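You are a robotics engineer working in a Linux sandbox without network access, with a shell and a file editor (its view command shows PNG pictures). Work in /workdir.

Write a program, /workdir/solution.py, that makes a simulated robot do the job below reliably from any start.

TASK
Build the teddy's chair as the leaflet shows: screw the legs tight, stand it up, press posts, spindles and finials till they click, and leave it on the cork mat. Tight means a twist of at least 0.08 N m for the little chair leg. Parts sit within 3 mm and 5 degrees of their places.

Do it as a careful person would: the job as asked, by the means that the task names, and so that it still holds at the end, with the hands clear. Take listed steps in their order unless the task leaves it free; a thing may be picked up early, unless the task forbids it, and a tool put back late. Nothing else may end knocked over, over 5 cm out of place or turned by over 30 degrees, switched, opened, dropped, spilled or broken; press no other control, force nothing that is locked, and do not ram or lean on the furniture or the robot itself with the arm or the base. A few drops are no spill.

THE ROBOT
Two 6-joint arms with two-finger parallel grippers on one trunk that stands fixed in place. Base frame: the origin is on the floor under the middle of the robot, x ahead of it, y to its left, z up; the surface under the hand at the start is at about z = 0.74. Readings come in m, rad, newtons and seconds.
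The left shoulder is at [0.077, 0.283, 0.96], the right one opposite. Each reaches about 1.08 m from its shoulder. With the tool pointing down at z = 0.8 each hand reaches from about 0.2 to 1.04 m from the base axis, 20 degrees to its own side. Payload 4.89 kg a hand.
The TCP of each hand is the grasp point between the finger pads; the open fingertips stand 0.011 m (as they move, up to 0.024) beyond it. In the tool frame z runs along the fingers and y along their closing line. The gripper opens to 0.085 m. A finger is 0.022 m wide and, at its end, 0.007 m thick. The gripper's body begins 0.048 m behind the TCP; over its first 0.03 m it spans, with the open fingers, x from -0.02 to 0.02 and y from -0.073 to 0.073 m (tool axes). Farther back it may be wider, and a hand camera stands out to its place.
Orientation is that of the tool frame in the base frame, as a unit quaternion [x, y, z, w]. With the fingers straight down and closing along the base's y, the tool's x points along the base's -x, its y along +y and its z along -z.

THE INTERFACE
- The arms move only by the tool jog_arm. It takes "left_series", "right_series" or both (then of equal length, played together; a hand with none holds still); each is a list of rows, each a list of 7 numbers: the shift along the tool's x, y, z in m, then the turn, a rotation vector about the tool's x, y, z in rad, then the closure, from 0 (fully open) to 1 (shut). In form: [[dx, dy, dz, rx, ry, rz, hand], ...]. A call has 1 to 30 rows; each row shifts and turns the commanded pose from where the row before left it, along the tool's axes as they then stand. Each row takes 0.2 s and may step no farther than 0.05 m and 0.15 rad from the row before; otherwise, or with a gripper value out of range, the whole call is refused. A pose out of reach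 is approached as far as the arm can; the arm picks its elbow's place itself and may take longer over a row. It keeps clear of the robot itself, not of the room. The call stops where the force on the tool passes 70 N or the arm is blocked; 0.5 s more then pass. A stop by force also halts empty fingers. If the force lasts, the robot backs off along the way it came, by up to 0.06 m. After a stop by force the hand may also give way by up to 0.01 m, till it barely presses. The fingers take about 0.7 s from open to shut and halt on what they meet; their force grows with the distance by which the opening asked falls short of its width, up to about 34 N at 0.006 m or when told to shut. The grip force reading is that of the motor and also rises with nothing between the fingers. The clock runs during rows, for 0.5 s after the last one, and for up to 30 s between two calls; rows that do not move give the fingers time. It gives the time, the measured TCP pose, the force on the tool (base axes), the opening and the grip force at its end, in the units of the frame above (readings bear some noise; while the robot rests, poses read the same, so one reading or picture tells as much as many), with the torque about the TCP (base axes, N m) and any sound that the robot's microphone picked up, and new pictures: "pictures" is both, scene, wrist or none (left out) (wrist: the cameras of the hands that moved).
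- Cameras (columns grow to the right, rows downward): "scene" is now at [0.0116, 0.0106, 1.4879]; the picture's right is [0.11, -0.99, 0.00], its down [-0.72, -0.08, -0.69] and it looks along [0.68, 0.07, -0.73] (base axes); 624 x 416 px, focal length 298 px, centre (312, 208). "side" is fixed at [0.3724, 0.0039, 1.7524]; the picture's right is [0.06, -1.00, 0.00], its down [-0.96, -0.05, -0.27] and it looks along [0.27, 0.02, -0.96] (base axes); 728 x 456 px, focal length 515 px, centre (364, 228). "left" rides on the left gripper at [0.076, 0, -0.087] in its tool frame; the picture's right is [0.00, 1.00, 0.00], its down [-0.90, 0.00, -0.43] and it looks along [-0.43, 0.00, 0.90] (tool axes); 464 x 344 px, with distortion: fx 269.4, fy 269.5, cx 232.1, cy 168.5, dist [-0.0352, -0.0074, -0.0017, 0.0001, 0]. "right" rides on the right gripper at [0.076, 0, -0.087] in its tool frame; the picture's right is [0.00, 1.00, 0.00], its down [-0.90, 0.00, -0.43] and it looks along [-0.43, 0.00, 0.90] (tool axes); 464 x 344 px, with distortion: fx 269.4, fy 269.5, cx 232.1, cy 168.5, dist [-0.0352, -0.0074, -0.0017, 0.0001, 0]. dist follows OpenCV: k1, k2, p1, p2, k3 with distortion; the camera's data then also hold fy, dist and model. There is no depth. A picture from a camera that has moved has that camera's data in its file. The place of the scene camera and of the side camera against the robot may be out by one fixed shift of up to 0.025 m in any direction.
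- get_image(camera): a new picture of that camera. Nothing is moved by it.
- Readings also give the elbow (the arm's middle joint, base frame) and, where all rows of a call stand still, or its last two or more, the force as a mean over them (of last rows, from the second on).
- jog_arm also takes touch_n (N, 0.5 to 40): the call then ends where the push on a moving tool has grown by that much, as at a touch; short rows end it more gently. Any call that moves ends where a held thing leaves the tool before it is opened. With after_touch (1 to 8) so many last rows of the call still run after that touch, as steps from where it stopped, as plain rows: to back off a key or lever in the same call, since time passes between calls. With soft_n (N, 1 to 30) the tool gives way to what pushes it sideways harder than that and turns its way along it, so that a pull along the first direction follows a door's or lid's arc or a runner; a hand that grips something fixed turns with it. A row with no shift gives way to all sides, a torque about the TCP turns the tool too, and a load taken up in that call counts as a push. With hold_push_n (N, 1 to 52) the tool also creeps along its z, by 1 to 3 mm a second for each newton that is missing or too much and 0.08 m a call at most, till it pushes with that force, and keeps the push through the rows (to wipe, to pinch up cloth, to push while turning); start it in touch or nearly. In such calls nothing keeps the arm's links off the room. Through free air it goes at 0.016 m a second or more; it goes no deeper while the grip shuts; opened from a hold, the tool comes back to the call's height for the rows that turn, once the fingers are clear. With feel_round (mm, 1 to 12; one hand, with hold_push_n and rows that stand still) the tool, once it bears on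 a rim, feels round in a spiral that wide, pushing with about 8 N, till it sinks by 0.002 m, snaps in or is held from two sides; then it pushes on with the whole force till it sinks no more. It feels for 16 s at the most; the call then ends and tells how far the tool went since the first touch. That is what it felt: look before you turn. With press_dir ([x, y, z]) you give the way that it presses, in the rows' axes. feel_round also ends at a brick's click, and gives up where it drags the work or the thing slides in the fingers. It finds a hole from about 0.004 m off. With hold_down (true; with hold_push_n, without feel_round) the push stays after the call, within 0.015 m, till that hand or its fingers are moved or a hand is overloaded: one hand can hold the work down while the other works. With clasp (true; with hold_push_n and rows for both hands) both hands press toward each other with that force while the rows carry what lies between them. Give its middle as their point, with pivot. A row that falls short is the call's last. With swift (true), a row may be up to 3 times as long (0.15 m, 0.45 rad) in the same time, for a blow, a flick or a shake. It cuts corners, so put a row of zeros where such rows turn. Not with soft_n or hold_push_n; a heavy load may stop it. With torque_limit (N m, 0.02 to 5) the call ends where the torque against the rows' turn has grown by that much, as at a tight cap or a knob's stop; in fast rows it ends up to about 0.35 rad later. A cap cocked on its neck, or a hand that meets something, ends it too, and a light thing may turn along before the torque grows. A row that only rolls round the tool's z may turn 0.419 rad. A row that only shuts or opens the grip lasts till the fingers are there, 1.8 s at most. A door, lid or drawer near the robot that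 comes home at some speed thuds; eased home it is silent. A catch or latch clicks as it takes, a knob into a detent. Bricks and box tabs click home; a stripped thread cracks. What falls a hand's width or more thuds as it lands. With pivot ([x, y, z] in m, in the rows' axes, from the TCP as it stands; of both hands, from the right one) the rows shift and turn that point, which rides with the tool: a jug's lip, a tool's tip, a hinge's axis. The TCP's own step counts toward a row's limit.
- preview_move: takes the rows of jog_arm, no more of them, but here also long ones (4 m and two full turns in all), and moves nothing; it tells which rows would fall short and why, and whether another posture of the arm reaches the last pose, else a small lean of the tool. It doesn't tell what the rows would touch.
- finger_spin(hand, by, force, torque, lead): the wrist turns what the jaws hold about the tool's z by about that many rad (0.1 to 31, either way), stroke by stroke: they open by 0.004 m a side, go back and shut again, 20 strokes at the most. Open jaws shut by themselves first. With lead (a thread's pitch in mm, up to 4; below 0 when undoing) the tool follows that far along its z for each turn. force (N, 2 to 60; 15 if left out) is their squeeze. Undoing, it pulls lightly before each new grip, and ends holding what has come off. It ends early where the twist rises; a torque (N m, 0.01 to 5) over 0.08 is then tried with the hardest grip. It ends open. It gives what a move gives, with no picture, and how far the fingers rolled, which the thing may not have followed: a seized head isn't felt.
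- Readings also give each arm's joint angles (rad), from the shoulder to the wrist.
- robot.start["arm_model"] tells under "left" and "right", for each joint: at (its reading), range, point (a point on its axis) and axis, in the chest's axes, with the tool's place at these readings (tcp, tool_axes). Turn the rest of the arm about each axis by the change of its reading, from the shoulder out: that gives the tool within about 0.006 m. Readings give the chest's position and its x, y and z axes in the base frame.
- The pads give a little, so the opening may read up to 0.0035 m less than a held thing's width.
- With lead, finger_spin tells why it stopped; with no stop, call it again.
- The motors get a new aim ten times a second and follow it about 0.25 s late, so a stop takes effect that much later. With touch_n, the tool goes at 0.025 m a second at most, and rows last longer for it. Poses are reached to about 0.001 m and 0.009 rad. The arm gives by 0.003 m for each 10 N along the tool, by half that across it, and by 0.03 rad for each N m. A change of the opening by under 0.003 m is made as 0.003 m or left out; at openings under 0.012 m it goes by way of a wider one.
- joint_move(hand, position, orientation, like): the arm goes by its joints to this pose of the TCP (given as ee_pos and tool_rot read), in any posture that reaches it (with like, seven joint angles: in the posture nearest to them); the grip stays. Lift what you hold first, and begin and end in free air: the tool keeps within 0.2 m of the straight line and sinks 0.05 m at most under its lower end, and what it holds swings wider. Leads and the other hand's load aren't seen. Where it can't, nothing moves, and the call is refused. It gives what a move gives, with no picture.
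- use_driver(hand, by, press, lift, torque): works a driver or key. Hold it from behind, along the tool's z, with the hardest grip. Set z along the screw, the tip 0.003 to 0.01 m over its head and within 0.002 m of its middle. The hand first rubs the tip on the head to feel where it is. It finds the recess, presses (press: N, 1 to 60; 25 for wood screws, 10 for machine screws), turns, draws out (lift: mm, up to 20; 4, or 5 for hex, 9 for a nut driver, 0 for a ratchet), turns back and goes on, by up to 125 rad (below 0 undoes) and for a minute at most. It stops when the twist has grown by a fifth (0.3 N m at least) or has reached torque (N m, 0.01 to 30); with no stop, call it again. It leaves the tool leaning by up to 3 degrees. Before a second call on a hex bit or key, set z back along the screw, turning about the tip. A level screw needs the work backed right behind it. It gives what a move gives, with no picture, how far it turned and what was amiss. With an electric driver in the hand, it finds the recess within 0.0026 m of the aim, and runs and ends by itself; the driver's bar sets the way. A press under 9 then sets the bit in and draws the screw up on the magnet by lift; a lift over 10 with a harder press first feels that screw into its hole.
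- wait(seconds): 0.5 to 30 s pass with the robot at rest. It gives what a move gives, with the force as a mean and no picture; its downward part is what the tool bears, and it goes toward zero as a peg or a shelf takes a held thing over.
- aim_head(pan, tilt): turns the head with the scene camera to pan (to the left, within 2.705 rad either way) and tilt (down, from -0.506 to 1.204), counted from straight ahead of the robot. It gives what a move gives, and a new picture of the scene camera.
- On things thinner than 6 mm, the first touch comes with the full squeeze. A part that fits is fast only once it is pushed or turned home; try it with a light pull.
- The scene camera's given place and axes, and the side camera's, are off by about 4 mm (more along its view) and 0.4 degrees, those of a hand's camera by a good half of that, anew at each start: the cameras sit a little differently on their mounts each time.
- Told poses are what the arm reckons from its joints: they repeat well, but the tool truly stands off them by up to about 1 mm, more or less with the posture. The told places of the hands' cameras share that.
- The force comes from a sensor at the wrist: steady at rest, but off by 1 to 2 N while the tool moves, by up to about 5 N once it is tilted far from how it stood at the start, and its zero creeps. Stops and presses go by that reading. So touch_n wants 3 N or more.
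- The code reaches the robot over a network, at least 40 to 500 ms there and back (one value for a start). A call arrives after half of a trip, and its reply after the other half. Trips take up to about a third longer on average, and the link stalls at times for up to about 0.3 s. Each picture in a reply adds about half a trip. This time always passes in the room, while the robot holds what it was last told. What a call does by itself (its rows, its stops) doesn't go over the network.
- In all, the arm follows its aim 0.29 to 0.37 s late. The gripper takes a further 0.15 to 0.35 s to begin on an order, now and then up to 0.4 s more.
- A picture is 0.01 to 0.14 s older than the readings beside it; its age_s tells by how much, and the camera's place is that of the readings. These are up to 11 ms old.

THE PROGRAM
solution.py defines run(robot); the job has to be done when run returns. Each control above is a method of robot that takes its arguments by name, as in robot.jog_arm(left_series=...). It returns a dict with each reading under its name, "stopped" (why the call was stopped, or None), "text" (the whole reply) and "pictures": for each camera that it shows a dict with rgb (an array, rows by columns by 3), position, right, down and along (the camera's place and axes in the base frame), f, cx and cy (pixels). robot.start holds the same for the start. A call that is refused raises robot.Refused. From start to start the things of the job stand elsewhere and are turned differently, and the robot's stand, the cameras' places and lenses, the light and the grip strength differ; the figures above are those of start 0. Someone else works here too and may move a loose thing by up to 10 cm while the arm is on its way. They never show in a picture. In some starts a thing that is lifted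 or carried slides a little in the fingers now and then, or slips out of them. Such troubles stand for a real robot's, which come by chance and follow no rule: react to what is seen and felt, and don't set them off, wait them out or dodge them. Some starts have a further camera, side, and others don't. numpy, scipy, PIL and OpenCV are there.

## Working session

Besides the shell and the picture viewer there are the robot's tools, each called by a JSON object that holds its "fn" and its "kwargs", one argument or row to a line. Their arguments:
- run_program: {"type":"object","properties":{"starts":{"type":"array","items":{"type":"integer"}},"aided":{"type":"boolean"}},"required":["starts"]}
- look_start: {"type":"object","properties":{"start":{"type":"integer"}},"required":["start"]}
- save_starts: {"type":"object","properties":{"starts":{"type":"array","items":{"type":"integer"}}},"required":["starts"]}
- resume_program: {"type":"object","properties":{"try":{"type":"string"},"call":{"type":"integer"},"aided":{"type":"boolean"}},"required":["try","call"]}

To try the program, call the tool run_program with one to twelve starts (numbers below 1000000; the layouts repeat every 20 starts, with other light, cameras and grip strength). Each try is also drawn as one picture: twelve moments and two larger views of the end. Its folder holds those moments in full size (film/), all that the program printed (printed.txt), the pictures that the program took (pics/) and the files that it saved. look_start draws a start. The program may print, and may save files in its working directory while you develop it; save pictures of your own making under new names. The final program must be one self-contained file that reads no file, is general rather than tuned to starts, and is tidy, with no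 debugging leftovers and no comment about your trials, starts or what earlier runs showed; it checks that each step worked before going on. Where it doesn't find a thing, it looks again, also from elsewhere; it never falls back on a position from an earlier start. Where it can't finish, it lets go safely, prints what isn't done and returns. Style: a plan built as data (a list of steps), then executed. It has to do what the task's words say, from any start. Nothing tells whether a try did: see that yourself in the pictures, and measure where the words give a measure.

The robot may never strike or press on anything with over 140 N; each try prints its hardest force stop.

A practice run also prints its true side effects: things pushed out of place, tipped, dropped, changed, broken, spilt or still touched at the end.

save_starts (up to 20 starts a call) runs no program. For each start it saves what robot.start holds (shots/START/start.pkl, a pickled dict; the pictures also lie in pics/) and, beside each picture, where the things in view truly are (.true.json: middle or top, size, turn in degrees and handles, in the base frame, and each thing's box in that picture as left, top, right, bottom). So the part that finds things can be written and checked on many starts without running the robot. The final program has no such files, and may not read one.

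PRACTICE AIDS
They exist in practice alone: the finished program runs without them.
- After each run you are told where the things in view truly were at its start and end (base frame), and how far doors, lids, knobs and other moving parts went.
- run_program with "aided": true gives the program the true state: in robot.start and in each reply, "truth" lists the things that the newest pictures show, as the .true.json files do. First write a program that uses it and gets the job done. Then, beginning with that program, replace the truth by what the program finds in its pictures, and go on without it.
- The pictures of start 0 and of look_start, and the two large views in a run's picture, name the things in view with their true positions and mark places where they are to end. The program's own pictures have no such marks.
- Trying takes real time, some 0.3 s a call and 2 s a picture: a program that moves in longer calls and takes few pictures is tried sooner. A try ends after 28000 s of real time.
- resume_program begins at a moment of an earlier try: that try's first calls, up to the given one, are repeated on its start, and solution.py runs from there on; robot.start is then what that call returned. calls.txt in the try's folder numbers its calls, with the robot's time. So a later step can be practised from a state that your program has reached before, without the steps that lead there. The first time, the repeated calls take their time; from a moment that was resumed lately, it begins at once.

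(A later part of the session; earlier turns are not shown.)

```bash
cd /workdir && cat dev/p6_handling.py
```

```text
# ---------------------------------------------------------------- getting a part into a hand

# Grip is the tool's frame in the part's; withdrawal the shift after which the way up is free.
Grasp = namedtuple("Grasp", "cost arm grip opening withdrawal")
PAD = 11 * MM
HOP = UP * 6 * MM


def across(kind, side, way, pitch=0):
    """Tool axes, in the part's frame, for a hand that comes from this side, and the width it meets."""
    ahead = way * kind.lengthwise
    closing = np.cross(-side, ahead)
    width = 2 * (kind.shape.half[0] if kind.round else kind.shape.half @ np.abs(closing))
    return np.c_[ahead, closing, -side] @ turn("y", pitch), width


def sides(kind, first, step):
    return Rotation.from_rotvec(np.radians(np.arange(0, 360, step))[:, None] * kind.lengthwise).apply(first)


def side_holds(kind, way, pitch):
    """Costs and places of the TCP, along the part and along the tool's x and z, for pads that cross it."""
    cos, sin = np.cos(np.radians(pitch)), np.sin(np.radians(abs(pitch)))
    for spot, depth in itertools.product(kind.spots - kind.middle, mm(3, 4, 5.5, 7.5, 10)):
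        tip = (depth - PAD * sin) / cos
        contact = PAD / cos + min(PAD / cos, tip / sin if pitch else 1.0)
        if min(kind.length / 2 - abs(spot) + contact / 2, contact) > 4.5 * MM:
            yield (12 * MM / depth + abs(spot) / 0.1,
                   spot + way * np.sign(pitch) * (PAD / cos - contact / 2), 0.0, tip - FINGER_REACH)


def end_holds(kind, way, pitch):
    """The same for pads that lie along one end of the part."""
    usual = kind.shape.top - kind.hold + FINGER_REACH / 2 if kind.round else 40 * MM
    for inset, aside in itertools.product((*mm(6, 14, 26), usual), mm(0, 7, -7)):
        if 4 * MM < inset < kind.length / 2 + 5 * MM:
            yield (1 + 8 * MM / inset + abs(aside) / (5 * MM),
                   way * np.sign(pitch) * (inset - kind.length / 2), aside, -FINGER_REACH / 2)


def grips_on(kind, frame):
    """Grips on a part that is at this frame, each with a cost and the width to be gripped."""
    top = kind.nearest_side(frame.axes[2] * [1, 1, not kind.round] + 1e-9)
    for side, way, pitch in itertools.product(sides(kind, top, 12 if kind.round else 90), (1, -1), range(-90, 91, 15)):
        axes, width = across(kind, side, way, pitch)
        lean = 180 - Frame(axes=frame.axes @ axes).tilt
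        if lean < 78 and abs(frame.axes[2] @ axes[:, 1]) < 0.75 and (way > 0 or abs(pitch) < 90):
            holds = [*side_holds(kind, way, pitch)] if abs(pitch) < 80 else []
            holds += end_holds(kind, way, pitch) if abs(pitch) > 50 else []
            for cost, along, x, z in holds:
                origin = kind.shape.centre + along * kind.lengthwise + axes @ [x, 0, z]
                cost += lean / 25 + max(0, lean - 48) / 3 + min(abs(pitch), 90 - abs(pitch)) / 45
                yield cost, Frame(origin, axes), width


def can_meet(given, opening, taking, width):
    """Whether two hands can have these grips on a part at once, roughly square to each other."""
    return (-0.35 < taking.axes[:, 2] @ given.axes[:, 2] < 0.55
            and gap_between(given, opening, taking, width + 18 * MM) > 2 * MM)


def usual_taking(kind, given, opening):
    """The usual grip, or one a little off it, that a second hand can take while the first has this one."""
    shifts = mm([0, 0, 0], [0, 0, 4], [0, 0, 9.5]) if kind.round else np.outer((0, 7, -7, 14, -14), mm(1, 0, 0))
    facing = kind.spun("z", np.degrees(np.arctan2(*given.axes[1::-1, 2]))) if kind.round else Frame()
    grips = (facing @ like @ kind.grip.shifted(shift) for shift in shifts for like in kind.likenesses())
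    return next((grip for grip in grips if can_meet(given, opening, grip, kind.width)), None)


def passing_taking(kind, given, opening):
    """A grip across a round part that a second hand can take, and from which it can pass it back."""
    if not kind.round:
        return None
    for spot, side in itertools.product(kind.spots, sides(kind, unit(given.axes[:, 1] * [1, 1, 0]), 90)):
        axes, width = across(kind, side, -1)
        grip = Frame(spot * kind.lengthwise + side * FINGER_REACH / 2, axes)
        if can_meet(given, opening, grip, width) and usual_taking(kind, grip, width):
            return grip
    return None


def taking_grip(kind, given, opening):
    return usual_taking(kind, given, opening) or passing_taking(kind, given, opening)


def passes(kind, grip, width):
    """How many times the part changes hands on the way from this grip to the usual one; 3 if it cannot."""
    if kind.is_usual(grip):
        return 0
    return 1 if usual_taking(kind, grip, width) else 2 if passing_taking(kind, grip, width) else 3


def shoves(kind, frame):
    """Ways to shove a part: the point of its skin to push at, the direction, how far, and where it then lies."""
    centre, lengthwise = frame(kind.shape.centre), frame.axes @ kind.lengthwise
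    if kind is FINIAL or abs(lengthwise[2]) > 0.9:
        contacts = [(0.0, turn("z", yaw)[:, 0]) for yaw in range(0, 360, 45)]
    else:
        ahead = unit(lengthwise * [1, 1, 0])
        contacts = [(-0.5, ahead), (0.5, -ahead)]
        contacts += itertools.product((-0.45, -0.25, 0, 0.25, 0.45), np.outer((1, -1), np.cross(UP, ahead)))
    for (share, way), distance in itertools.product(contacts, mm(18, 40)):
        lever = share * kind.length * lengthwise
        moment, inertia = np.cross(lever, way)[2], kind.length ** 2 / 12
        impulse = distance / (inertia + moment ** 2)
        axes = turn("z", np.degrees(impulse * moment)) @ frame.axes
        after = Frame(centre + impulse * inertia * way - axes @ kind.shape.centre, axes)
        yield centre + lever - way * kind.girth * (abs(share) < 0.5), way, distance, after


class Handler(Mover):
    """Takes parts up, from their slots or from wherever they have come to lie."""

    def fetch(self, part):
        """Gets the part into a hand in the usual grip, unless it turns out to be in its place."""
        for _ in range(14):
            arm = self.holder_of(part)
            if arm or part.fitted:
                self.put_chair_back()
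            if part.fitted or arm and arm.holds_properly() and self.can_fit(arm, part):
                return
            if (arm and arm.misses < 3 and not arm.holds_properly()
                    and taking_grip(part.kind, arm.held.inverse(), arm.opening)):
                self.hand_over(arm)
            elif arm:
                self.lay_aside(arm)
            elif part.stray:
                self.retrieve(part)
            else:
                self.pick(part)
        raise Trouble(f"the {part.kind.name} does not come to hand")

    def can_fit(self, arm, part):
        over = self.seat(part.home.origin) + UP * (part.kind.hold + part.kind.lead)
        return arm.side == part.tray or arm.spare_reach(over) > 12 * MM

    def grip_for(self, part, frame):
        """The part's usual grip, or the opposite one where the wrist cannot turn that far."""
        if abs(self.arms[part.hand].posture(frame @ part.kind.grip).twist) < ROLL_RANGE:
            return part.kind.grip
        return Frame.level((0, 0, 0), 180) @ part.kind.grip

    def locate(self, part):
        """Looks at the part from above and gives its frame, or None if it is not there."""
        arm, kind = self.arms[part.hand], part.kind
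        guess = self.frame_of(part)
        above = guess @ self.grip_for(part, guess).at_height(max(kind.shape.top + 45 * MM, 110 * MM))
        view = self.look_from(arm, arm.within_reach(above))
        tray = self.trays[part.tray]
        fit = fit_outline([view], Model.of(TRAY, self.solids()), tray)
        log("tray", round(fit.share, 2), (fit.frame(part.slot.origin) - tray(part.slot.origin)) / MM)
        if fit.share > 0.6:
            self.trays[part.tray] = fit.frame
        guess = self.frame_of(part)
        blinds = self.obstacles(guess.origin, [part]) + self.floors()[2:]
        fit = find_level([view], Model.of(kind.shape, blinds), guess, 6 * MM, 0 if kind.round else 6)
        log("part", kind.name, round(fit.share, 2), guess.local(fit.frame.origin) / MM, round(wrap(fit.frame.yaw - guess.yaw), 2))
        if fit.share < 0.45:
            return None
        return guess if kind.round and guess.distance_to(fit.frame) < 1.5 * MM else fit.frame

    def pick(self, part):
        """Takes a part from its slot."""
        arm, kind = self.arms[part.hand], part.kind
        arm.aim_opening(kind.width + 18 * MM)
        frame = self.locate(part)
        if frame is None:
            tray = self.trays[part.tray]
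            self.find_tray(part.tray)
            if tray.distance_to(self.trays[part.tray]) < 4 * MM:
                part.stray, part.lost = self.frame_of(part), True
            return
        grip = self.grip_for(part, frame)
        arm.move(frame @ grip.at_height(max(kind.shape.top, kind.hold) + FINGER_REACH + 8 * MM), pace=0.025)
        check(not arm.lower_to((frame @ grip).origin[2], touch=6, pace=4 * MM), f"something is in the way of the {kind.name}")
        arm.settle(frame @ grip)
        width = arm.grip(0)
        log("grip", width)
        check(abs(width - kind.width) < 2.5 * MM, f"the hand did not get a good hold of the {kind.name}")
        arm.take_hold(part, frame, grip)
        arm.slide(UP * 24 * MM, 6 * MM)

    def let_go(self, arm, part):
        top = part.kind.extent(self.frame_of(part))[1]
        arm.grip(arm.opening + 14 * MM)
        arm.load = None
        arm.slide(UP * max(top + FINGER_REACH + 12 * MM - arm.tool.origin[2], 20 * MM), 20 * MM)

    def retrieve(self, part):
        """Finds a part that has strayed and takes it up as it lies, or else makes room for that."""
        frame = self.search(part)
        home, line = self.seat @ part.home, frame(part.kind.line())
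        if (self.standing and np.abs(home.local(frame.origin) / [1, 1, 2]).max() < 2 * MM
                and part.kind.likest(frame, home).angle_to(home) < 6):
            part.fitted = True
            return
        grasp = self.plan_grasp(part, frame)
        under = self.seat.local(line)
        by_chair = (self.standing and not self.chair_holder() and under[:, 2].mean() < -SEAT_THICKNESS
                    and SEAT_FACE.distance(under * [1, 1, 0]).min() < 60 * MM)
        twins = [twin for twin in self.parts if twin.kind is part.kind and not twin.fitted and not twin.stray]
        if grasp:
            self.take_up(part, frame, grasp)
        elif by_chair and self.handles():
            self.draw_chair_aside(line)
        elif by_chair and twins:
            part.slot, twins[0].slot, part.stray, twins[0].stray = twins[0].slot, part.slot, None, frame
        else:
            self.nudge(part, frame)

    def pusher(self, solids, point, way, distance):
        """A cost, a hand, its frame and its shift with which the shut fingers push this point so far that way."""
        heading = np.degrees(np.arctan2(way[1], way[0]))
        leans = sorted(itertools.product((0, 20, -20, 40, -40, 60, 75), (0, 15, -15, 30, -30)), key=np.linalg.norm)
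        for (pitch, roll), run_up, yaw in itertools.product(leans, mm(17, 50, 90), range(0, 360, 30)):
            axes = pointing_down(heading + yaw, pitch) @ turn("x", roll)
            rise = np.abs(axes[2]) @ [PAD, 7 * MM, 0] - 2.5 * MM
            tool = Frame(point - run_up * way + UP * rise, axes).backed(FINGER_REACH)
            push = (run_up + distance - 9 * MM) * way
            if all(hand_fits(solids, tool.shifted(shift), 0.0) for shift in np.linspace(push, 0 * push, 6)):
                for arm in sorted(self.free_arms(), key=lambda arm: arm.crossing(tool.origin)):
                    if (arm.reaches(tool) and arm.reaches(tool.shifted(push))
                            and arm.room(solids, tool, 0.0, np.r_[[push], self.descent(arm, tool)]) >= 0):
                        return np.hypot(pitch, roll) / 15 + run_up / 0.03, arm, tool, push
        return None

    def plan_nudge(self, part, frame):
        """The push after which the part can best be taken, or at least lies more in the open."""
        kind, line = part.kind, frame(part.kind.line())
        solids = self.obstacles(line[0], [part]) + self.floors() + self.backdrop()
        walls = [solid for solid in solids if box_corners(*solid)[:, 2].max() > kind.extent(frame)[0] + 3 * MM]
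        front, options = min(tray.origin[0] for tray in self.trays.values()) - TRAY_SIZE[0] / 2, []
        for point, way, distance, after in shoves(kind, frame):
            pusher = self.pusher(solids, point, way, distance)
            if pusher:
                ending = after(kind.line())
                grasp = self.plan_grasp(part, after, 14)
                jams = clearance(walls, np.linspace(line, ending, 4)) < min(clearance(walls, line), kind.girth) - 2 * MM
                falls = clearance(solids, ending.mean(axis=0) - UP * (kind.girth + 15 * MM)) > 12 * MM
                room = np.mean([min(clearance(walls, point), 40 * MM) for point in ending])
                cost = (grasp.cost if grasp else 30) + 20 * jams + 12 * falls - room / (5 * MM)
                options.append((cost + pusher[0] + max(front - ending[:, 0].min(), 0) / (3 * MM), *pusher[1:]))
                trace("shove", (point - line.mean(axis=0)) @ self.seat.axes / MM, way @ self.seat.axes, distance, grasp and grasp.cost, jams, falls, room / MM, pusher[0], options[-1][0])
        check(options, f"the {kind.name} lies where no hand gets at it")
        return min(options, key=lambda option: option[0])

    def nudge(self, part, frame):
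        """Pushes a part that no hand can take as it lies."""
        cost, arm, tool, push = self.plan_nudge(part, frame)
        log("nudge", round(cost, 1), arm.side, tool, push / MM)
        arm.aim_opening(0.0)
        self.go(arm, tool.raised(45 * MM))
        arm.settle(tool.raised(45 * MM), tolerance=MM)
        for each in self.arms.values():
            each.dead_ends.append(tool)
        part.lost = True
        if arm.creep_to(tool, touch=3.5, pace=2.5 * MM):
            arm.slide(UP * 2 * MM, 2 * MM)
        arm.slide(push, 2.5 * MM, touch_n=8)
        arm.move(tool.raised(3 * MM), tool.raised(45 * MM), pace=8 * MM)

    def plan_grasp(self, part, frame, limit=np.inf):
        """The best way, of those that cost less than limit, to take the part as it lies."""
        kind, line = part.kind, frame(part.kind.line())
        centre, lengthwise = line.mean(axis=0), frame.axes @ kind.lengthwise
        floors, obstacles = self.floors(), self.obstacles(centre, [part]) + self.backdrop()
        if centre[2] > self.seat.origin[2]:
            floors.append(obstacles.pop(0))

        @lru_cache
        def withdrawals(direction):
            paths = [np.linspace(0, 1, 9)[:, None] * (distance * np.array(direction) + HOP)
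                     for distance in mm(0, 40, -40, 80, -80, 120, -120, 160, -160)]
            sweeps = [line + np.r_[path[1:], path[-1] + COLUMN][:, None] for path in paths]
            return [path for path, sweep in zip(paths, sweeps)
                    if clearance(obstacles, sweep) > 2 * MM and clearance(floors, sweep) > -MM]

        best = None
        for cost, grip, width in sorted(grips_on(kind, frame), key=lambda option: option[0]):
            if cost > (best.cost if best else limit):
                break
            tool, opening = frame @ grip, width + 12 * MM
            if not hand_fits(floors + obstacles, tool, opening):
                continue
            level = unit(np.cross(tool.axes[:, 1], UP))
            direction = lengthwise if kind is not FINIAL and abs(lengthwise[2]) < 0.9 else level
            for arm in self.free_arms():
                for path in withdrawals(tuple(direction.round(3))) if arm.reaches(tool) else ():
                    shift = path[-1] - HOP
                    path = np.r_[path, path[-1] + self.descent(arm, tool.shifted(path[-1]))]
                    room = arm.room(obstacles, tool, opening, path)
                    if room > 0 and arm.reaches(tool.shifted(shift)) and arm.room(floors, tool, opening, path) >= 0:
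                        count = passes(kind, grip, width)
                        total = (cost + max(0, 12 * MM - room) / (3 * MM) + np.linalg.norm(shift) / 0.03
                                 + arm.crossing(tool.origin) / 0.04 + 3 * count
                                 + 9 * (not self.can_fit(self.other(arm) if count == 1 else arm, part)))
                        if not best or total < best.cost:
                            best = Grasp(total, arm, grip, opening, shift)
                        break
        if best and limit > 99: log("grasp", round(best.cost, 1), best.arm.side, best.grip.origin / MM, best.grip.axes[:, 2], best.withdrawal / MM, best.arm.posture(frame @ best.grip)[:2])
        return best

    def take_up(self, part, frame, grasp):
        arm, tool = grasp.arm, frame @ grasp.grip
        entry = tool.shifted(grasp.withdrawal + HOP)
        arm.aim_opening(grasp.opening)
        self.go(arm, entry.raised(45 * MM))
        arm.settle(entry.raised(45 * MM), tolerance=MM)
        arm.dead_ends.append(tool)
        if arm.creep_to(entry) or arm.creep_to(tool, touch=3.5, pace=2 * MM):
            log("touched", (arm.tool.origin - tool.origin) / MM)
            check(arm.tool.distance_to(tool) < 5 * MM, f"something is in the way of the {part.kind.name}")
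            arm.slide(UP * 1.5 * MM, 2 * MM)
        else:
            arm.settle(tool)
        width = arm.grip(0)
        log("grip", width, (arm.tool.origin - tool.origin) / MM)
        check(4 * MM < width < grasp.opening - 9 * MM, f"the hand did not get a good hold of the {part.kind.name}")
        arm.dead_ends.pop()
        arm.take_hold(part, frame, grasp.grip)
        arm.move(entry, entry.raised(30 * MM), pace=8 * MM)

    def lay_aside(self, arm):
        """Puts what the hand holds down beside its tray, or an upright rod back into its slot."""
        part, kind = arm.load, arm.load.kind
        up = kind.nearest_side(arm.held.local(arm.held.origin - UP))
        ahead = kind.lengthwise if abs(up @ kind.lengthwise) < 0.5 else np.eye(3)[0]
        resting = Frame(axes=[ahead, np.cross(up, ahead), up])
        resting = resting.shifted(-resting(kind.shape.centre) * [1, 1, 0] - UP * kind.extent(resting)[0])
        spot = self.spare_spot(arm)
        solids, options = self.obstacles(spot.origin, [part]), []
        frames = [spot.turned("z", yaw) @ resting for yaw in (0, 180, 25, -25, 155, -155, 50, -50, 130, -130)]
        if not kind.stands and kind.is_usual(arm.held.inverse()) and arm.side == part.tray:
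            frames.insert(0, self.trays[part.tray] @ part.slot)
        for frame in frames:
            tool = frame @ arm.held.inverse()
            if (arm.reaches(tool) and (kind.round or frame.tilt > 45 or arm.reaches(frame @ kind.grip))
                    and arm.room(solids, tool, arm.opening, self.descent(arm, tool)) > 3 * MM):
                options.append((frame, tool))
        check(options, f"there is no room to put the {kind.name} down")
        frame, tool = options[0]
        self.go(arm, tool.raised(55 * MM))
        arm.settle(tool.raised(55 * MM), tolerance=MM)
        touched = arm.lower_to(tool.origin[2] - 8 * MM, pace=2.5 * MM)
        log("laid", touched, (arm.tool.origin - tool.origin) / MM)
        part.stray = frame
        self.let_go(arm, part)

    def meeting_place(self, giver, given, taking):
        """The part's frame in free air at which both hands, leaning toward each other, reach it."""
        taker, kind = self.other(giver), giver.load.kind
        down, leftward = (unit(given.axes[:, 2] + sign * taking.axes[:, 2]) for sign in (1, -1))
        leftward *= -giver.sign
        upright = Frame(axes=[np.cross(down, leftward), leftward, -down])
        upright = upright.shifted(-upright((given.origin + taking.origin) / 2))
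        first, last = self.trays["left"].origin, self.mat.origin * [1, 0, 0] - mm(60, 0, 0)
        for share, yaw in itertools.product(np.linspace(0, 1, 9), (0, 20, -20, 40, -40)):
            frame = Frame.level(first + share * (last - first), yaw).at_height(self.skyline() + 0.11) @ upright
            if (giver.reaches(frame @ given) and taker.reaches(frame @ taking, ROLL_RANGE - 35)
                    and taker.reaches((frame @ taking).backed(0.12))):
                return frame
        raise Trouble(f"the hands cannot meet to pass the {kind.name}")

    def hand_over(self, giver):
        """The other hand looks at the part in this one and takes it over."""
        part, kind, taker = giver.load, giver.load.kind, self.other(giver)
        given = giver.held.inverse()
        grip = taking_grip(kind, given, giver.opening)
        frame = self.meeting_place(giver, given, grip)
        self.go(giver, frame @ given)
        away = max(-grip.local(kind.line())[:, 2].min(), 0) + FINGER_REACH + 45 * MM
        views = []
        taker.aim_opening(FULL_OPENING)
        for yaw in (-35, 35):
            taker.travel((frame @ grip).backed(away).turned("z", yaw), 0.0)
            views.append(taker.look())
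        self.examine(giver, views)
        check(given.angle_to(giver.held.inverse()) < 15, f"the {kind.name} has swung round in the fingers")
        frame, grip = giver.tool @ giver.held, taking_grip(kind, giver.held.inverse(), giver.opening)
        check(grip, f"the {kind.name} has slid too far to be passed on")
        taker.aim_opening(max(kind.width, 15 * MM) + 18 * MM)
        taker.travel((frame @ grip).backed(away), 0.0)
        taker.move((frame @ grip).backed(away - 25 * MM), pace=0.015)
        taker.settle((frame @ grip).backed(away - 25 * MM))
        check(not taker.creep_to(frame @ grip), f"something is in the way of the {kind.name}")
        taker.settle(frame @ grip)
        width = taker.grip(0)
        log("taken", width, taker.reading("force"), giver.reading("force"))
        check(4 * MM < width and (abs(width - kind.width) < 3 * MM or not kind.is_usual(grip)),
              f"the hand did not get a good hold of the {kind.name}")
        giver.load = None
        taker.take_hold(part, frame, grip)
        giver.grip(giver.opening + 14 * MM)
        giver.back_off(max(-given.local(kind.line())[:, 2].min(), 0) + 60 * MM)

    def examine(self, arm, views):
        """Finds how the part sits in this hand, from the other hand's views."""
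        kind, tool = arm.load.kind, arm.tool
        fingers = [(FINGER, tool @ Frame([0, side * (arm.opening / 2 + 4 * MM), 0])) for side in (1, -1)]
        model = Model.of(kind.shape, fingers)
        pad = tool @ Frame(UP * 16 * MM)
        shifts, fits = grid(*(3 * MM + 0.35 * kind.length * kind.lengthwise), step=1.5 * MM), []
        for swing in (12, 90):
            frames = [pad.turned("y", pitch) @ pad.inverse() @ tool @ arm.held for pitch in range(-swing, swing + 1, 3)]
            found = [search_outline(views, model, [frame], shifts @ frame.axes.T) for frame in frames]
            frame, _ = max(found, key=lambda pair: pair[1])
            fits.append(fit_outline(views, model, frame, range(5 if kind.round else 6), (2.5, 1.5, 1, 1)))
            if fits[-1].share > 0.6:
                break
        fit = max(fits, key=lambda found: found.share)
        log("examined", [round(f.share, 2) for f in fits], (tool @ arm.held).local(fit.frame.origin) / MM, (tool @ arm.held).angle_to(fit.frame)); true_part(arm.load, fit.frame)
        check(fit.share > 0.4, f"the {kind.name} is not seen well in the hand")
        arm.held = tool.inverse() @ fit.frame
```

```bash
cd /workdir && cat dev/p5_search.py dev/p5z_mover.py dev/p7_fitting.py
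```

```text
# ---------------------------------------------------------------- looking for a part that went astray

COLUMN = UP * np.arange(0, 0.3, 0.025)[:, None]


class Finder(Bench):
    """Looks for lost parts."""

    hunts = 0

    def chair_holder(self):
        return next((arm for arm in self.arms.values() if arm.has_chair), None)

    def free_arms(self):
        return [arm for arm in self.arms.values() if not arm.load and not arm.has_chair]

    def obstacles(self, near, but=()):
        """What stands about near this point, the other hand included where it has the chair."""
        solids = [self.seat_solid(), *self.solids(but)]
        solids += [(HAND_SHAPE, arm.tool) for arm in self.arms.values() if arm.has_chair]
        return [(shape, frame) for shape, frame in solids if shape.distance(frame.local(near)) < 0.4]

    def lookouts(self, swing):
        """Hands and places from which all of the table within reach is seen, under the seat too."""
        places = []
        for arm in self.free_arms():
            seat, tray = (frame.at_height(TABLE).origin for frame in (self.seat, self.trays[arm.side]))
            aside = mm(0, arm.sign, 0)
            for point, yaw, pitch in ((tray - 30 * aside, 0, -15), (seat + 60 * aside, -80, 5), (seat, -15, 12),
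                                      (tray + 200 * aside, 0, -15), (tray + mm(240, 0, 0), 0, 10),
                                      (tray - 140 * aside - mm(90, 0, 0), 0, -15)):
                place = outlook(point, arm.sign * (yaw + swing), pitch, 0.46)
                place = arm.within_reach(place.at_height(max(place.origin[2], self.clear_height(arm))))
                if arm.reaches(place):
                    places.append((arm, place))
        return places

    def sockets(self, part):
        """The empty slots and holes that the part could have fallen into."""
        twins = [twin for twin in self.parts if twin.kind is part.kind]
        return ([self.trays[twin.tray] @ twin.slot for twin in twins if twin.fitted or twin.stray]
                + [self.seat @ twin.home.raised(3 * MM * (not part.kind.stands)) for twin in twins if not twin.fitted])

    def suspects(self, part):
        """Looks all over the table; gives the frames at which the part may be, the likeliest first."""
        if not self.chair_holder():
            self.find_seat(max(self.free_arms(), key=lambda arm: arm.sign * self.seat.origin[1]))
        views = [self.look_about(arm, place) for arm, place in self.lookouts((0, -40, 40)[self.hunts % 3])]
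        self.hunts += 1
        self.leaflet = find_level(views, LEAFLET_MODEL, self.leaflet, 30 * MM, 4).frame
        kind, seat, floors, others = part.kind, self.seat_solid(), self.floors(), self.solids([part])
        blinds = [seat, *others, *floors[2:]]
        scans = [Scan(view, kind, others, seat, floors[1:], self.backdrop()) for view in views]
        fits = sightings(scans, [seat, *floors], self.backdrop(), blinds)
        for socket in self.sockets(part):
            centre = socket(kind.shape.centre)
            showing = [view for view in views if view.shows(centre) and in_sight(blinds, centre, view.camera.origin, -MM)]
            if showing:
                fits.append(fit_outline(varied_views(showing, centre), Model.of(kind.shape, blinds), socket, range(3)))
        log("suspects", [(round(float(f.share), 2), (f.frame(kind.shape.centre) / MM).round()) for f in fits]); true_part(part, None)
        fits.sort(key=lambda fit: -fit.share)
        return [fit.frame for fit in fits[:4] if fit.share > 0.4]

    def vantages(self, part, frame):
        """A hand and two places, well apart, from which it sees much of the part from nearby."""
        line, lengthwise = frame(part.kind.line()), frame.axes @ part.kind.lengthwise
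        centre = line.mean(axis=0)
        obstacles, options = self.obstacles(centre, [part]), []
        solids = obstacles + self.floors() + self.backdrop()
        nearest = max(0.14, 1.15 * part.kind.length)
        for arm, yaw, pitch in itertools.product(self.free_arms(), range(0, 360, 30), (-15, 5, 25)):
            for distance in nearest * 1.25 ** np.arange(7):
                place = outlook(centre, yaw, pitch, distance)
                if arm.reaches(place) and arm.room(solids, place, FULL_OPENING, self.descent(arm, place)) > 15 * MM:
                    eye = place(CAMERA_PLACE)
                    seen = in_sight(obstacles, line, eye, -MM).mean()
                    merit = seen ** 2 / (distance + 2 * arm.crossing(place.origin))
                    options.append((merit, arm, place, np.cross(unit(eye - centre), lengthwise)))
                    break
        pairs = [(min(a[0], b[0]) * min(np.linalg.norm(np.cross(a[3], b[3])), 0.7), a[1], [a[2], b[2]])
                 for a, b in itertools.combinations(options, 2) if a[1] is b[1]]
        return max(pairs, key=lambda pair: pair[0], default=(0, None, []))[1:]

    def descent(self, arm, place):
        """The shifts through which the hand comes down to this place."""
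        top = arm.within_reach(place.at_height(max(place.origin[2], self.clear_height(arm))))
        return np.linspace(0, 1, 2 + int(top.distance_to(place) / 0.025))[:, None] * (top.origin - place.origin)

    def look_about(self, arm, place):
        arm.aim_opening(FULL_OPENING)
        return self.look_from(arm, place)

    def look_closely(self, part, frame):
        arm, places = self.vantages(part, frame)
        if not places:
            return Fit(frame, 0.0, ())
        views = [self.look_about(arm, place) for place in places]
        fit = fit_freely(views, part.kind, frame, self.obstacles(frame.origin, [part]) + self.floors()[2:])
        log("closely", arm.side, fit); true_part(part, fit.frame)
        printed = clearance(self.backdrop(), fit.frame(part.kind.shape.centre)) < part.kind.girth / 2
        return fit._replace(share=0.0) if printed else fit

    def search(self, part):
        """Gives the frame of a part that has strayed."""
        kind = part.kind
        fits = [] if part.lost else [self.look_closely(part, part.stray)]
        if not fits or fits[0].share < 0.6:
            part.lost = True
            for frame in self.suspects(part):
                fits.append(self.look_closely(part, frame))
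                if fits[-1].share > 0.72:
                    break
        fit = max(fits, key=lambda found: found.share, default=None)
        check(fit and fit.share > 0.48, f"the {kind.name} is not to be found")
        frame = kind.likest(fit.frame, Frame())
        if kind.stands and frame.tilt < (8 if kind.round else 2.5):
            frame = Frame.level(frame(kind.shape.centre) - kind.shape.centre, frame.yaw)
        part.stray, part.lost = frame, False
        return frame


# ---------------------------------------------------------------- carrying the chair

class Mover(Finder):
    """Takes the chair by one of its parts and sets it down elsewhere."""

    def lift_chair(self, arm, height):
        if not arm.has_chair:
            arm.has_chair, arm.held = True, arm.tool.inverse() @ self.seat
        arm.slide(UP * height, 5 * MM)
        log("lifted", arm.reading("force"), arm.reading("ft_torque")); truth()

    def lower_chair(self, arm, place):
        """Lowers the chair, which hangs a little over this place, until it rests."""
        check(arm.lower_to((place @ arm.held.inverse()).origin[2] - 12 * MM, pace=2 * MM), "the chair found no rest")
        log("down", (arm.tool @ arm.held).origin / MM - place.origin / MM); truth()
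        self.seat = place

    def carry_chair(self, arm, place, height=30 * MM):
        self.lift_chair(arm, height)
        arm.move(place.raised(height) @ arm.held.inverse(), pace=10 * MM, swing=0.05)
        self.lower_chair(arm, place)

    def release_chair(self, arm):
        arm.has_chair = False
        arm.grip(arm.opening + 20 * MM)
        arm.back_off(90 * MM)

    def handles(self):
        """Grips on the back posts, in the seat's frame, by which the chair can be lifted until the rail is on."""
        posts = [part for part in self.parts_on_seat() if part.kind is BACK_POST]
        if any(part.kind is RAIL for part in self.parts_on_seat()):
            return []
        return [Frame(post.home(mm(0, 0, 120)), pointing_down(np.degrees(np.arctan2(*post.home.origin[1::-1])) + side))
                for post in posts for side in (90, -90)]

    def take_chair(self, arm, place):
        """Grips the standing chair so that this hand can carry it to the place."""
        grips = [grip for grip in self.handles() if arm.reaches(self.seat @ grip) and arm.reaches(place.raised(30 * MM) @ grip)]
        check(grips, "the chair offers the hand nothing to lift it by")
        grip = max(grips, key=lambda grip: arm.sign * self.seat(grip.origin)[1]
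                   - 0.1 * MM * abs(arm.posture(self.seat @ grip).twist))
        arm.aim_opening(BACK_POST.width + 16 * MM)
        view = self.look_from(arm, arm.within_reach((self.seat @ grip).raised(70 * MM)))
        check(self.follow_seat(arm, view), "the chair has moved")
        arm.move(arm.within_reach((self.seat @ grip).raised(52 * MM)), pace=0.02)
        check(not arm.creep_to(self.seat @ grip, touch=3), "something is in the way of the hand")
        arm.settle(self.seat @ grip)
        check(abs(arm.grip(0) - BACK_POST.width) < 2.5 * MM, "the hand did not get a good hold of the chair")

    def draw_chair_aside(self, points):
        """Moves the chair as far from these points as there is room for, and keeps hold of it."""
        feet = np.concatenate([LEG.line() + leg.home.origin for leg in self.parts[:4]])
        chair = self.seat(np.r_[OTHER_FACE(feet), SEAT_FACE.rim])
        solids = self.floors()[2:] + self.backdrop() + self.solids([p for p in self.parts if p.fitted or p.stray])
        level = points * [1, 1, 0] + self.seat.origin * UP
        shifts = [shift for shift in grid(0.08, 0.2, 0, step=0.01)
                  if np.min(chair[:len(feet), 0]) + shift[0] > self.mat.origin[0] - 0.16
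                  and clearance(solids, chair + np.linspace(0.5, 1, 3)[:, None, None] * shift) > 18 * MM]
        shift = max(shifts, key=lambda shift: np.minimum(SEAT_FACE.distance(self.seat.local(level - shift) - UP * MM), 0.08).mean()
                    + 0.02 * abs(shift[1]) - 0.05 * np.linalg.norm(shift), default=np.zeros(3))
        arm = self.left if shift[1] > 0 else self.right
        log("aside", shift / MM)
        self.take_chair(arm, self.seat.shifted(shift))
        self.carry_chair(arm, self.seat.shifted(shift))

    def border(self, chair, shifts=np.zeros((1, 3))):
        """How far within the mat's edge the feet of the standing chair are, so shifted."""
        feet = self.mat.local(chair(LEG_HOLES) + shifts[:, None])[..., :2]
        return (MAT_SIZE / 2 - np.abs(feet)).min(axis=(1, 2))

    def is_in_place(self):
        return (self.seat.distance_to(self.place) < 30 * MM and self.seat.angle_to(self.place) < 15
                and self.border(self.seat)[0] > min(8 * MM, self.border(self.place)[0] - 4 * MM))

    def put_chair_back(self):
        """Returns the standing chair to its place on the mat, if it is off it and can be lifted."""
        arm = self.chair_holder()
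        if not arm:
            if not self.standing or self.is_in_place() or not self.handles():
                return
            arm = max(self.free_arms(), key=lambda arm: arm.sign * self.seat.origin[1])
            self.take_chair(arm, self.place)
        self.park(self.other(arm))
        self.carry_chair(arm, self.place)
        self.release_chair(arm)


# ---------------------------------------------------------------- fitting a part

STROKE, SLOW_STROKE = 2.8, 1.3
THREAD_TURN, FREE_TURN, THREAD_DEPTH = 25.1, 24.3, 4 * MM
TIGHT_TWIST = 0.13
SNAP_DEPTH = 2 * MM


class Fitter(Handler):
    """Puts parts on the chair."""

    def tool_at_home(self, part):
        return self.seat @ part.home @ self.arms[part.hand].held.inverse()

    def follow_load(self, arm, view):
        """Sees how the part now sits in the fingers."""
        kind, frame = arm.load.kind, view.tool @ arm.held
        if kind is LEG:
            fit = fit_outline([view], Model.of(LEG_COLLAR_SHAPE), frame, SHIFT, (2.5, 1.5, 1))
            log("collar", fit.share, (fit.frame.origin - frame.origin) / MM)
            frame = fit.frame if fit.share > 0.5 else frame
        elif not kind.round:
            model = Model.of(kind.shape)
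            frame, _ = search_outline([view], model, [frame], grid(24 * MM, 0, 0, step=MM) @ frame.axes.T)
            fit = fit_outline([view], model, frame, (0, 1, 4, 5), (3, 1.5, 1))
            log("held", round(fit.share, 2), fit.shares, arm.held.origin / MM, (view.tool @ arm.held).local(fit.frame.origin) / MM, fit.frame.angle_to(frame))
            check(fit.share > 0.45, f"the {kind.name} does not sit well in the hand")
            if kind is ARMREST:
                frame = fit_outline([view], Model.of(kind.shape, groups=slice(2, 4)), fit.frame, SHIFT, (1, 0.8)).frame
            else:
                slide = (view.tool @ arm.held).local(fit.frame.origin) * [1, 0, 0]
                frame = view.tool @ arm.held @ Frame(slide * (abs(slide[0]) > 1.5 * MM))
        arm.held = view.tool.inverse() @ frame
        truth(arm)

    def bring(self, part):
        """Holds the part a little over its place, with both freshly seen; gives the force in free air."""
        arm, kind = self.arms[part.hand], part.kind
        for _ in range(2):
            self.carry(arm, arm.within_reach(self.tool_at_home(part).raised(kind.lead + kind.slack)))
            view = arm.look()
            if self.follow_seat(arm, view):
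                break
        else:
            raise Trouble("the seat is not seen well enough")
        self.follow_load(arm, view)
        free, above = arm.reading("force")[2], self.tool_at_home(part).raised(kind.lead + 5 * MM)
        arm.move(arm.within_reach(above.raised(kind.slack - 8 * MM)), pace=0.02)
        if not arm.creep_to(above, touch=4, pace=2.5 * MM):
            arm.settle(above, arm.held.origin, 0.35 * MM if kind is LEG else 0.6 * MM, tries=8)
        return free

    def set_in(self, part, rest):
        """Brings the part and lowers it until it rests about so high over its place, or clicks."""
        arm, clicks = self.arms[part.hand], self.body.clicks
        free = self.bring(part)
        home = self.tool_at_home(part).origin[2]

        def is_in():
            return self.body.clicks > clicks or touched and arm.tool.origin[2] < home + rest + 2.5 * MM

        touched = arm.reading("force")[2] > free + 4 or arm.lower_to(home - 3 * MM)
        log("touch", touched, (arm.tool.origin - self.tool_at_home(part).origin) / MM)
        if arm.misses and touched and not is_in() and arm.tool.origin[2] < home + part.kind.lead + 3 * MM:
            arm.play([arm.row()] * 6, hold_push_n=8, feel_round=3)
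            log("felt", (arm.tool.origin - self.tool_at_home(part).origin) / MM)
        if not is_in():
            self.gauge(part)
            raise Trouble(f"the {part.kind.name} did not go in")
        return free

    def gauge(self, part):
        """Touches down beside the part's place, to feel how far it sticks out of the fingers."""
        arm, kind = self.arms[part.hand], part.kind
        home = self.tool_at_home(part)
        if kind.round:
            aside = self.seat.axes @ unit(part.home.origin * ([0, -1, 0] if kind is FINIAL else [-1, -1, 0]))
            contact = home.origin[2] - kind.shape.bottom
        else:
            aside, contact = (self.seat @ part.home).axes[:, 0], home.origin[2] + kind.lead
        arm.slide(UP * (max(contact - arm.tool.origin[2], 0) + 20 * MM), 4 * MM)
        arm.slide(aside * 14 * MM, 6 * MM)
        if arm.lower_to(home.origin[2] - 12 * MM):
            slide = arm.tool.origin[2] - contact
            log("gauge", slide / MM)
            if abs(slide) > 1.5 * MM:
                arm.held = arm.held.raised(slide)

    def take_by_leg(self, arm, leg, yaw):
        """Grips a leg of the upturned chair, with the tool so turned against the seat."""
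        grip = Frame(leg.home(LEG.grip.origin), pointing_down(yaw))
        arm.aim_opening(45 * MM)
        view = self.look_from(arm, arm.within_reach((self.seat @ grip).raised(85 * MM)))
        check(self.follow_seat(arm, view), "the seat has moved")
        arm.move((self.seat @ grip).raised(70 * MM), pace=0.025)
        check(not arm.creep_to(self.seat @ grip, touch=6), "something is in the way of a leg")
        arm.settle(self.seat @ grip)
        return abs(arm.grip(0) - LEG.width) < 2.5 * MM

    def screw_in(self, part):
        """Turns a leg in, stroke by stroke and the last of it slowly, until the twist stops the hand."""
        self.fetch(part)
        arm = self.arms[part.hand]
        if part.fitted:
            held = self.take_by_leg(arm, part, 0)
        else:
            self.set_in(part, THREAD_DEPTH)
            part.fitted, part.turned, arm.load, held = True, 0.0, None, True
        home = self.seat @ part.home @ LEG.grip
        for _ in range(10):
            if not held:
                part.stray, part.fitted, part.lost = self.frame_of(part), False, True
                raise Trouble("a leg did not stay in its hole")
            start = arm.roll
            fast = np.clip(FREE_TURN - part.turned, 0, abs(STROKE - start))
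            slow = min(abs(STROKE - start) - fast, SLOW_STROKE)
            stopped = arm.play(arm.rolling(fast) + arm.rolling(slow, 0.08), hold_push_n=9,
                               torque_limit=TIGHT_TWIST)["stopped"]
            part.turned += arm.roll - start
            log("turned", round(part.turned, 2), (arm.tool.origin - home.origin) / MM, arm.reading("ft_torque"), stopped)
            if stopped and arm.tool.origin[2] < home.origin[2] + 2 * MM:
                if part.turned > FREE_TURN + 0.5 or not fast:
                    return self.let_go(arm, part)
                part.turned = max(part.turned, FREE_TURN)
            arm.grip(30 * MM)
            arm.play([arm.row()] + arm.rolling(-STROKE - arm.roll))
            rise = THREAD_DEPTH * max(0, 1 - part.turned / THREAD_TURN)
            arm.settle(Frame(home.origin + UP * rise, pointing_down(arm.tool.yaw)))
            held = abs(arm.grip(0) - LEG.width) < 2.5 * MM
        raise Trouble("a leg did not come tight")

    def press_in(self, part):
        """Presses the part until it clicks: by the grip, then with shut fingers on its top."""
        self.fetch(part)
        arm, clicks = self.arms[part.hand], self.body.clicks
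        if not part.fitted:
            free = self.set_in(part, SNAP_DEPTH)
            self.press(arm, (13, 21), clicks, free)
            part.fitted = True
            self.let_go(arm, part)
        if self.body.clicks == clicks:
            top = part.home @ part.kind.grip.at_height(part.kind.shape.top + FINGER_REACH)
            arm.aim_opening(40 * MM)
            view = self.look_from(arm, arm.within_reach((self.seat @ top).raised(16 * MM)))
            check(self.follow_seat(arm, view), "the chair has moved")
            top = self.seat @ top
            arm.grip(0)
            arm.move(top.raised(8 * MM))
            arm.settle(top.raised(8 * MM))
            free = arm.reading("force")[2]
            if not arm.lower_to(top.origin[2] - 4 * MM):
                part.stray, part.fitted, part.lost = self.frame_of(part), False, True
                raise Trouble(f"the {part.kind.name} is not in its place")
            self.press(arm, (25, 33, 42, 52), clicks, free)
            arm.slide(UP * 20 * MM, 10 * MM)
        check(self.body.clicks > clicks, f"the {part.kind.name} did not click")

    def press(self, arm, forces, clicks, free):
        for force in forces:
            if self.body.clicks > clicks:
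                break
            arm.push(force)
            log("push", force, arm.tool.origin / MM, arm.reading("force"))
        arm.ease_off(free)

    def thread_on(self, part):
        """Lowers an armrest over its back post, aiming through its hole, and onto its arm post."""
        self.fetch(part)
        if part.fitted:
            return
        arm = self.arms[part.hand]
        self.bring(part)
        post = self.seat @ part.home @ Frame(BIG_HOLE - UP * ARMREST_HEIGHT)

        def over(height, aside=(0, 0)):
            return post @ Frame([*aside, height] - BIG_HOLE) @ arm.held.inverse()

        def height():
            return post.local(arm.tool(hole))[2]

        hole = arm.held(BIG_HOLE)
        arm.lower_to(over(140 * MM).origin[2], touch=3)
        view = arm.look()
        self.follow_load(arm, view)
        hole = arm.held(BIG_HOLE)
        peg = Model.of(POST_HEAD_SHAPE, [(ARMREST_SHAPE, view.tool @ arm.held)])
        fit = fit_outline([view], peg, post, SHIFT, (1.5, 1, 0.8))
        log("peg", round(fit.share, 2), post.local(fit.frame.origin) / MM)
        if fit.share > 0.6 and post.distance_to(fit.frame) < 1.5 * MM:
            post = fit.frame
        arm.lower_to(over(RAIL_HEIGHT + 3 * MM).origin[2], touch=3)
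        angles = np.radians(np.arange(0, 360, 60))
        for aside in [(0, 0), (0, 0), *0.6 * MM * np.c_[np.cos(angles), np.sin(angles)]]:
            arm.settle(over(RAIL_HEIGHT + 2.5 * MM, aside), hole, 0.25 * MM, tries=10)
            free, blocked = arm.upward_force(), False
            while height() > RAIL_HEIGHT - 2.5 * MM and not blocked:
                blocked = arm.upward_force(0.8 * MM) - free > 1.2
                trace("step", post.local(arm.tool(hole)) / MM)
            log("thread", post.local(arm.tool(hole)) / MM, blocked)
            if not blocked:
                break
            arm.slide(UP * 2.5 * MM, 3 * MM)
        for _ in range(0 if blocked else 3):
            arm.lower_to(over(ARMREST_HEIGHT - 3 * MM).origin[2], touch=3, pace=2 * MM)
            log("down", post.local(arm.tool(hole)) / MM, arm.reading("force")[2] - free)
            if height() < ARMREST_HEIGHT + 2 * MM:
                break
        else:
            self.gauge(part)
            raise Trouble("an armrest did not go down onto its posts")
        self.press(arm, (8,), self.body.clicks, free)
        part.fitted = True
        self.let_go(arm, part)

    def lay_on(self, part):
        """Sets the top rail onto the posts and spindles."""
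        self.fetch(part)
        if part.fitted:
            return
        arm = self.arms[part.hand]
        free = self.set_in(part, 0.0)
        self.press(arm, (10,), self.body.clicks, free)
        part.fitted = True
        self.let_go(arm, part)
```

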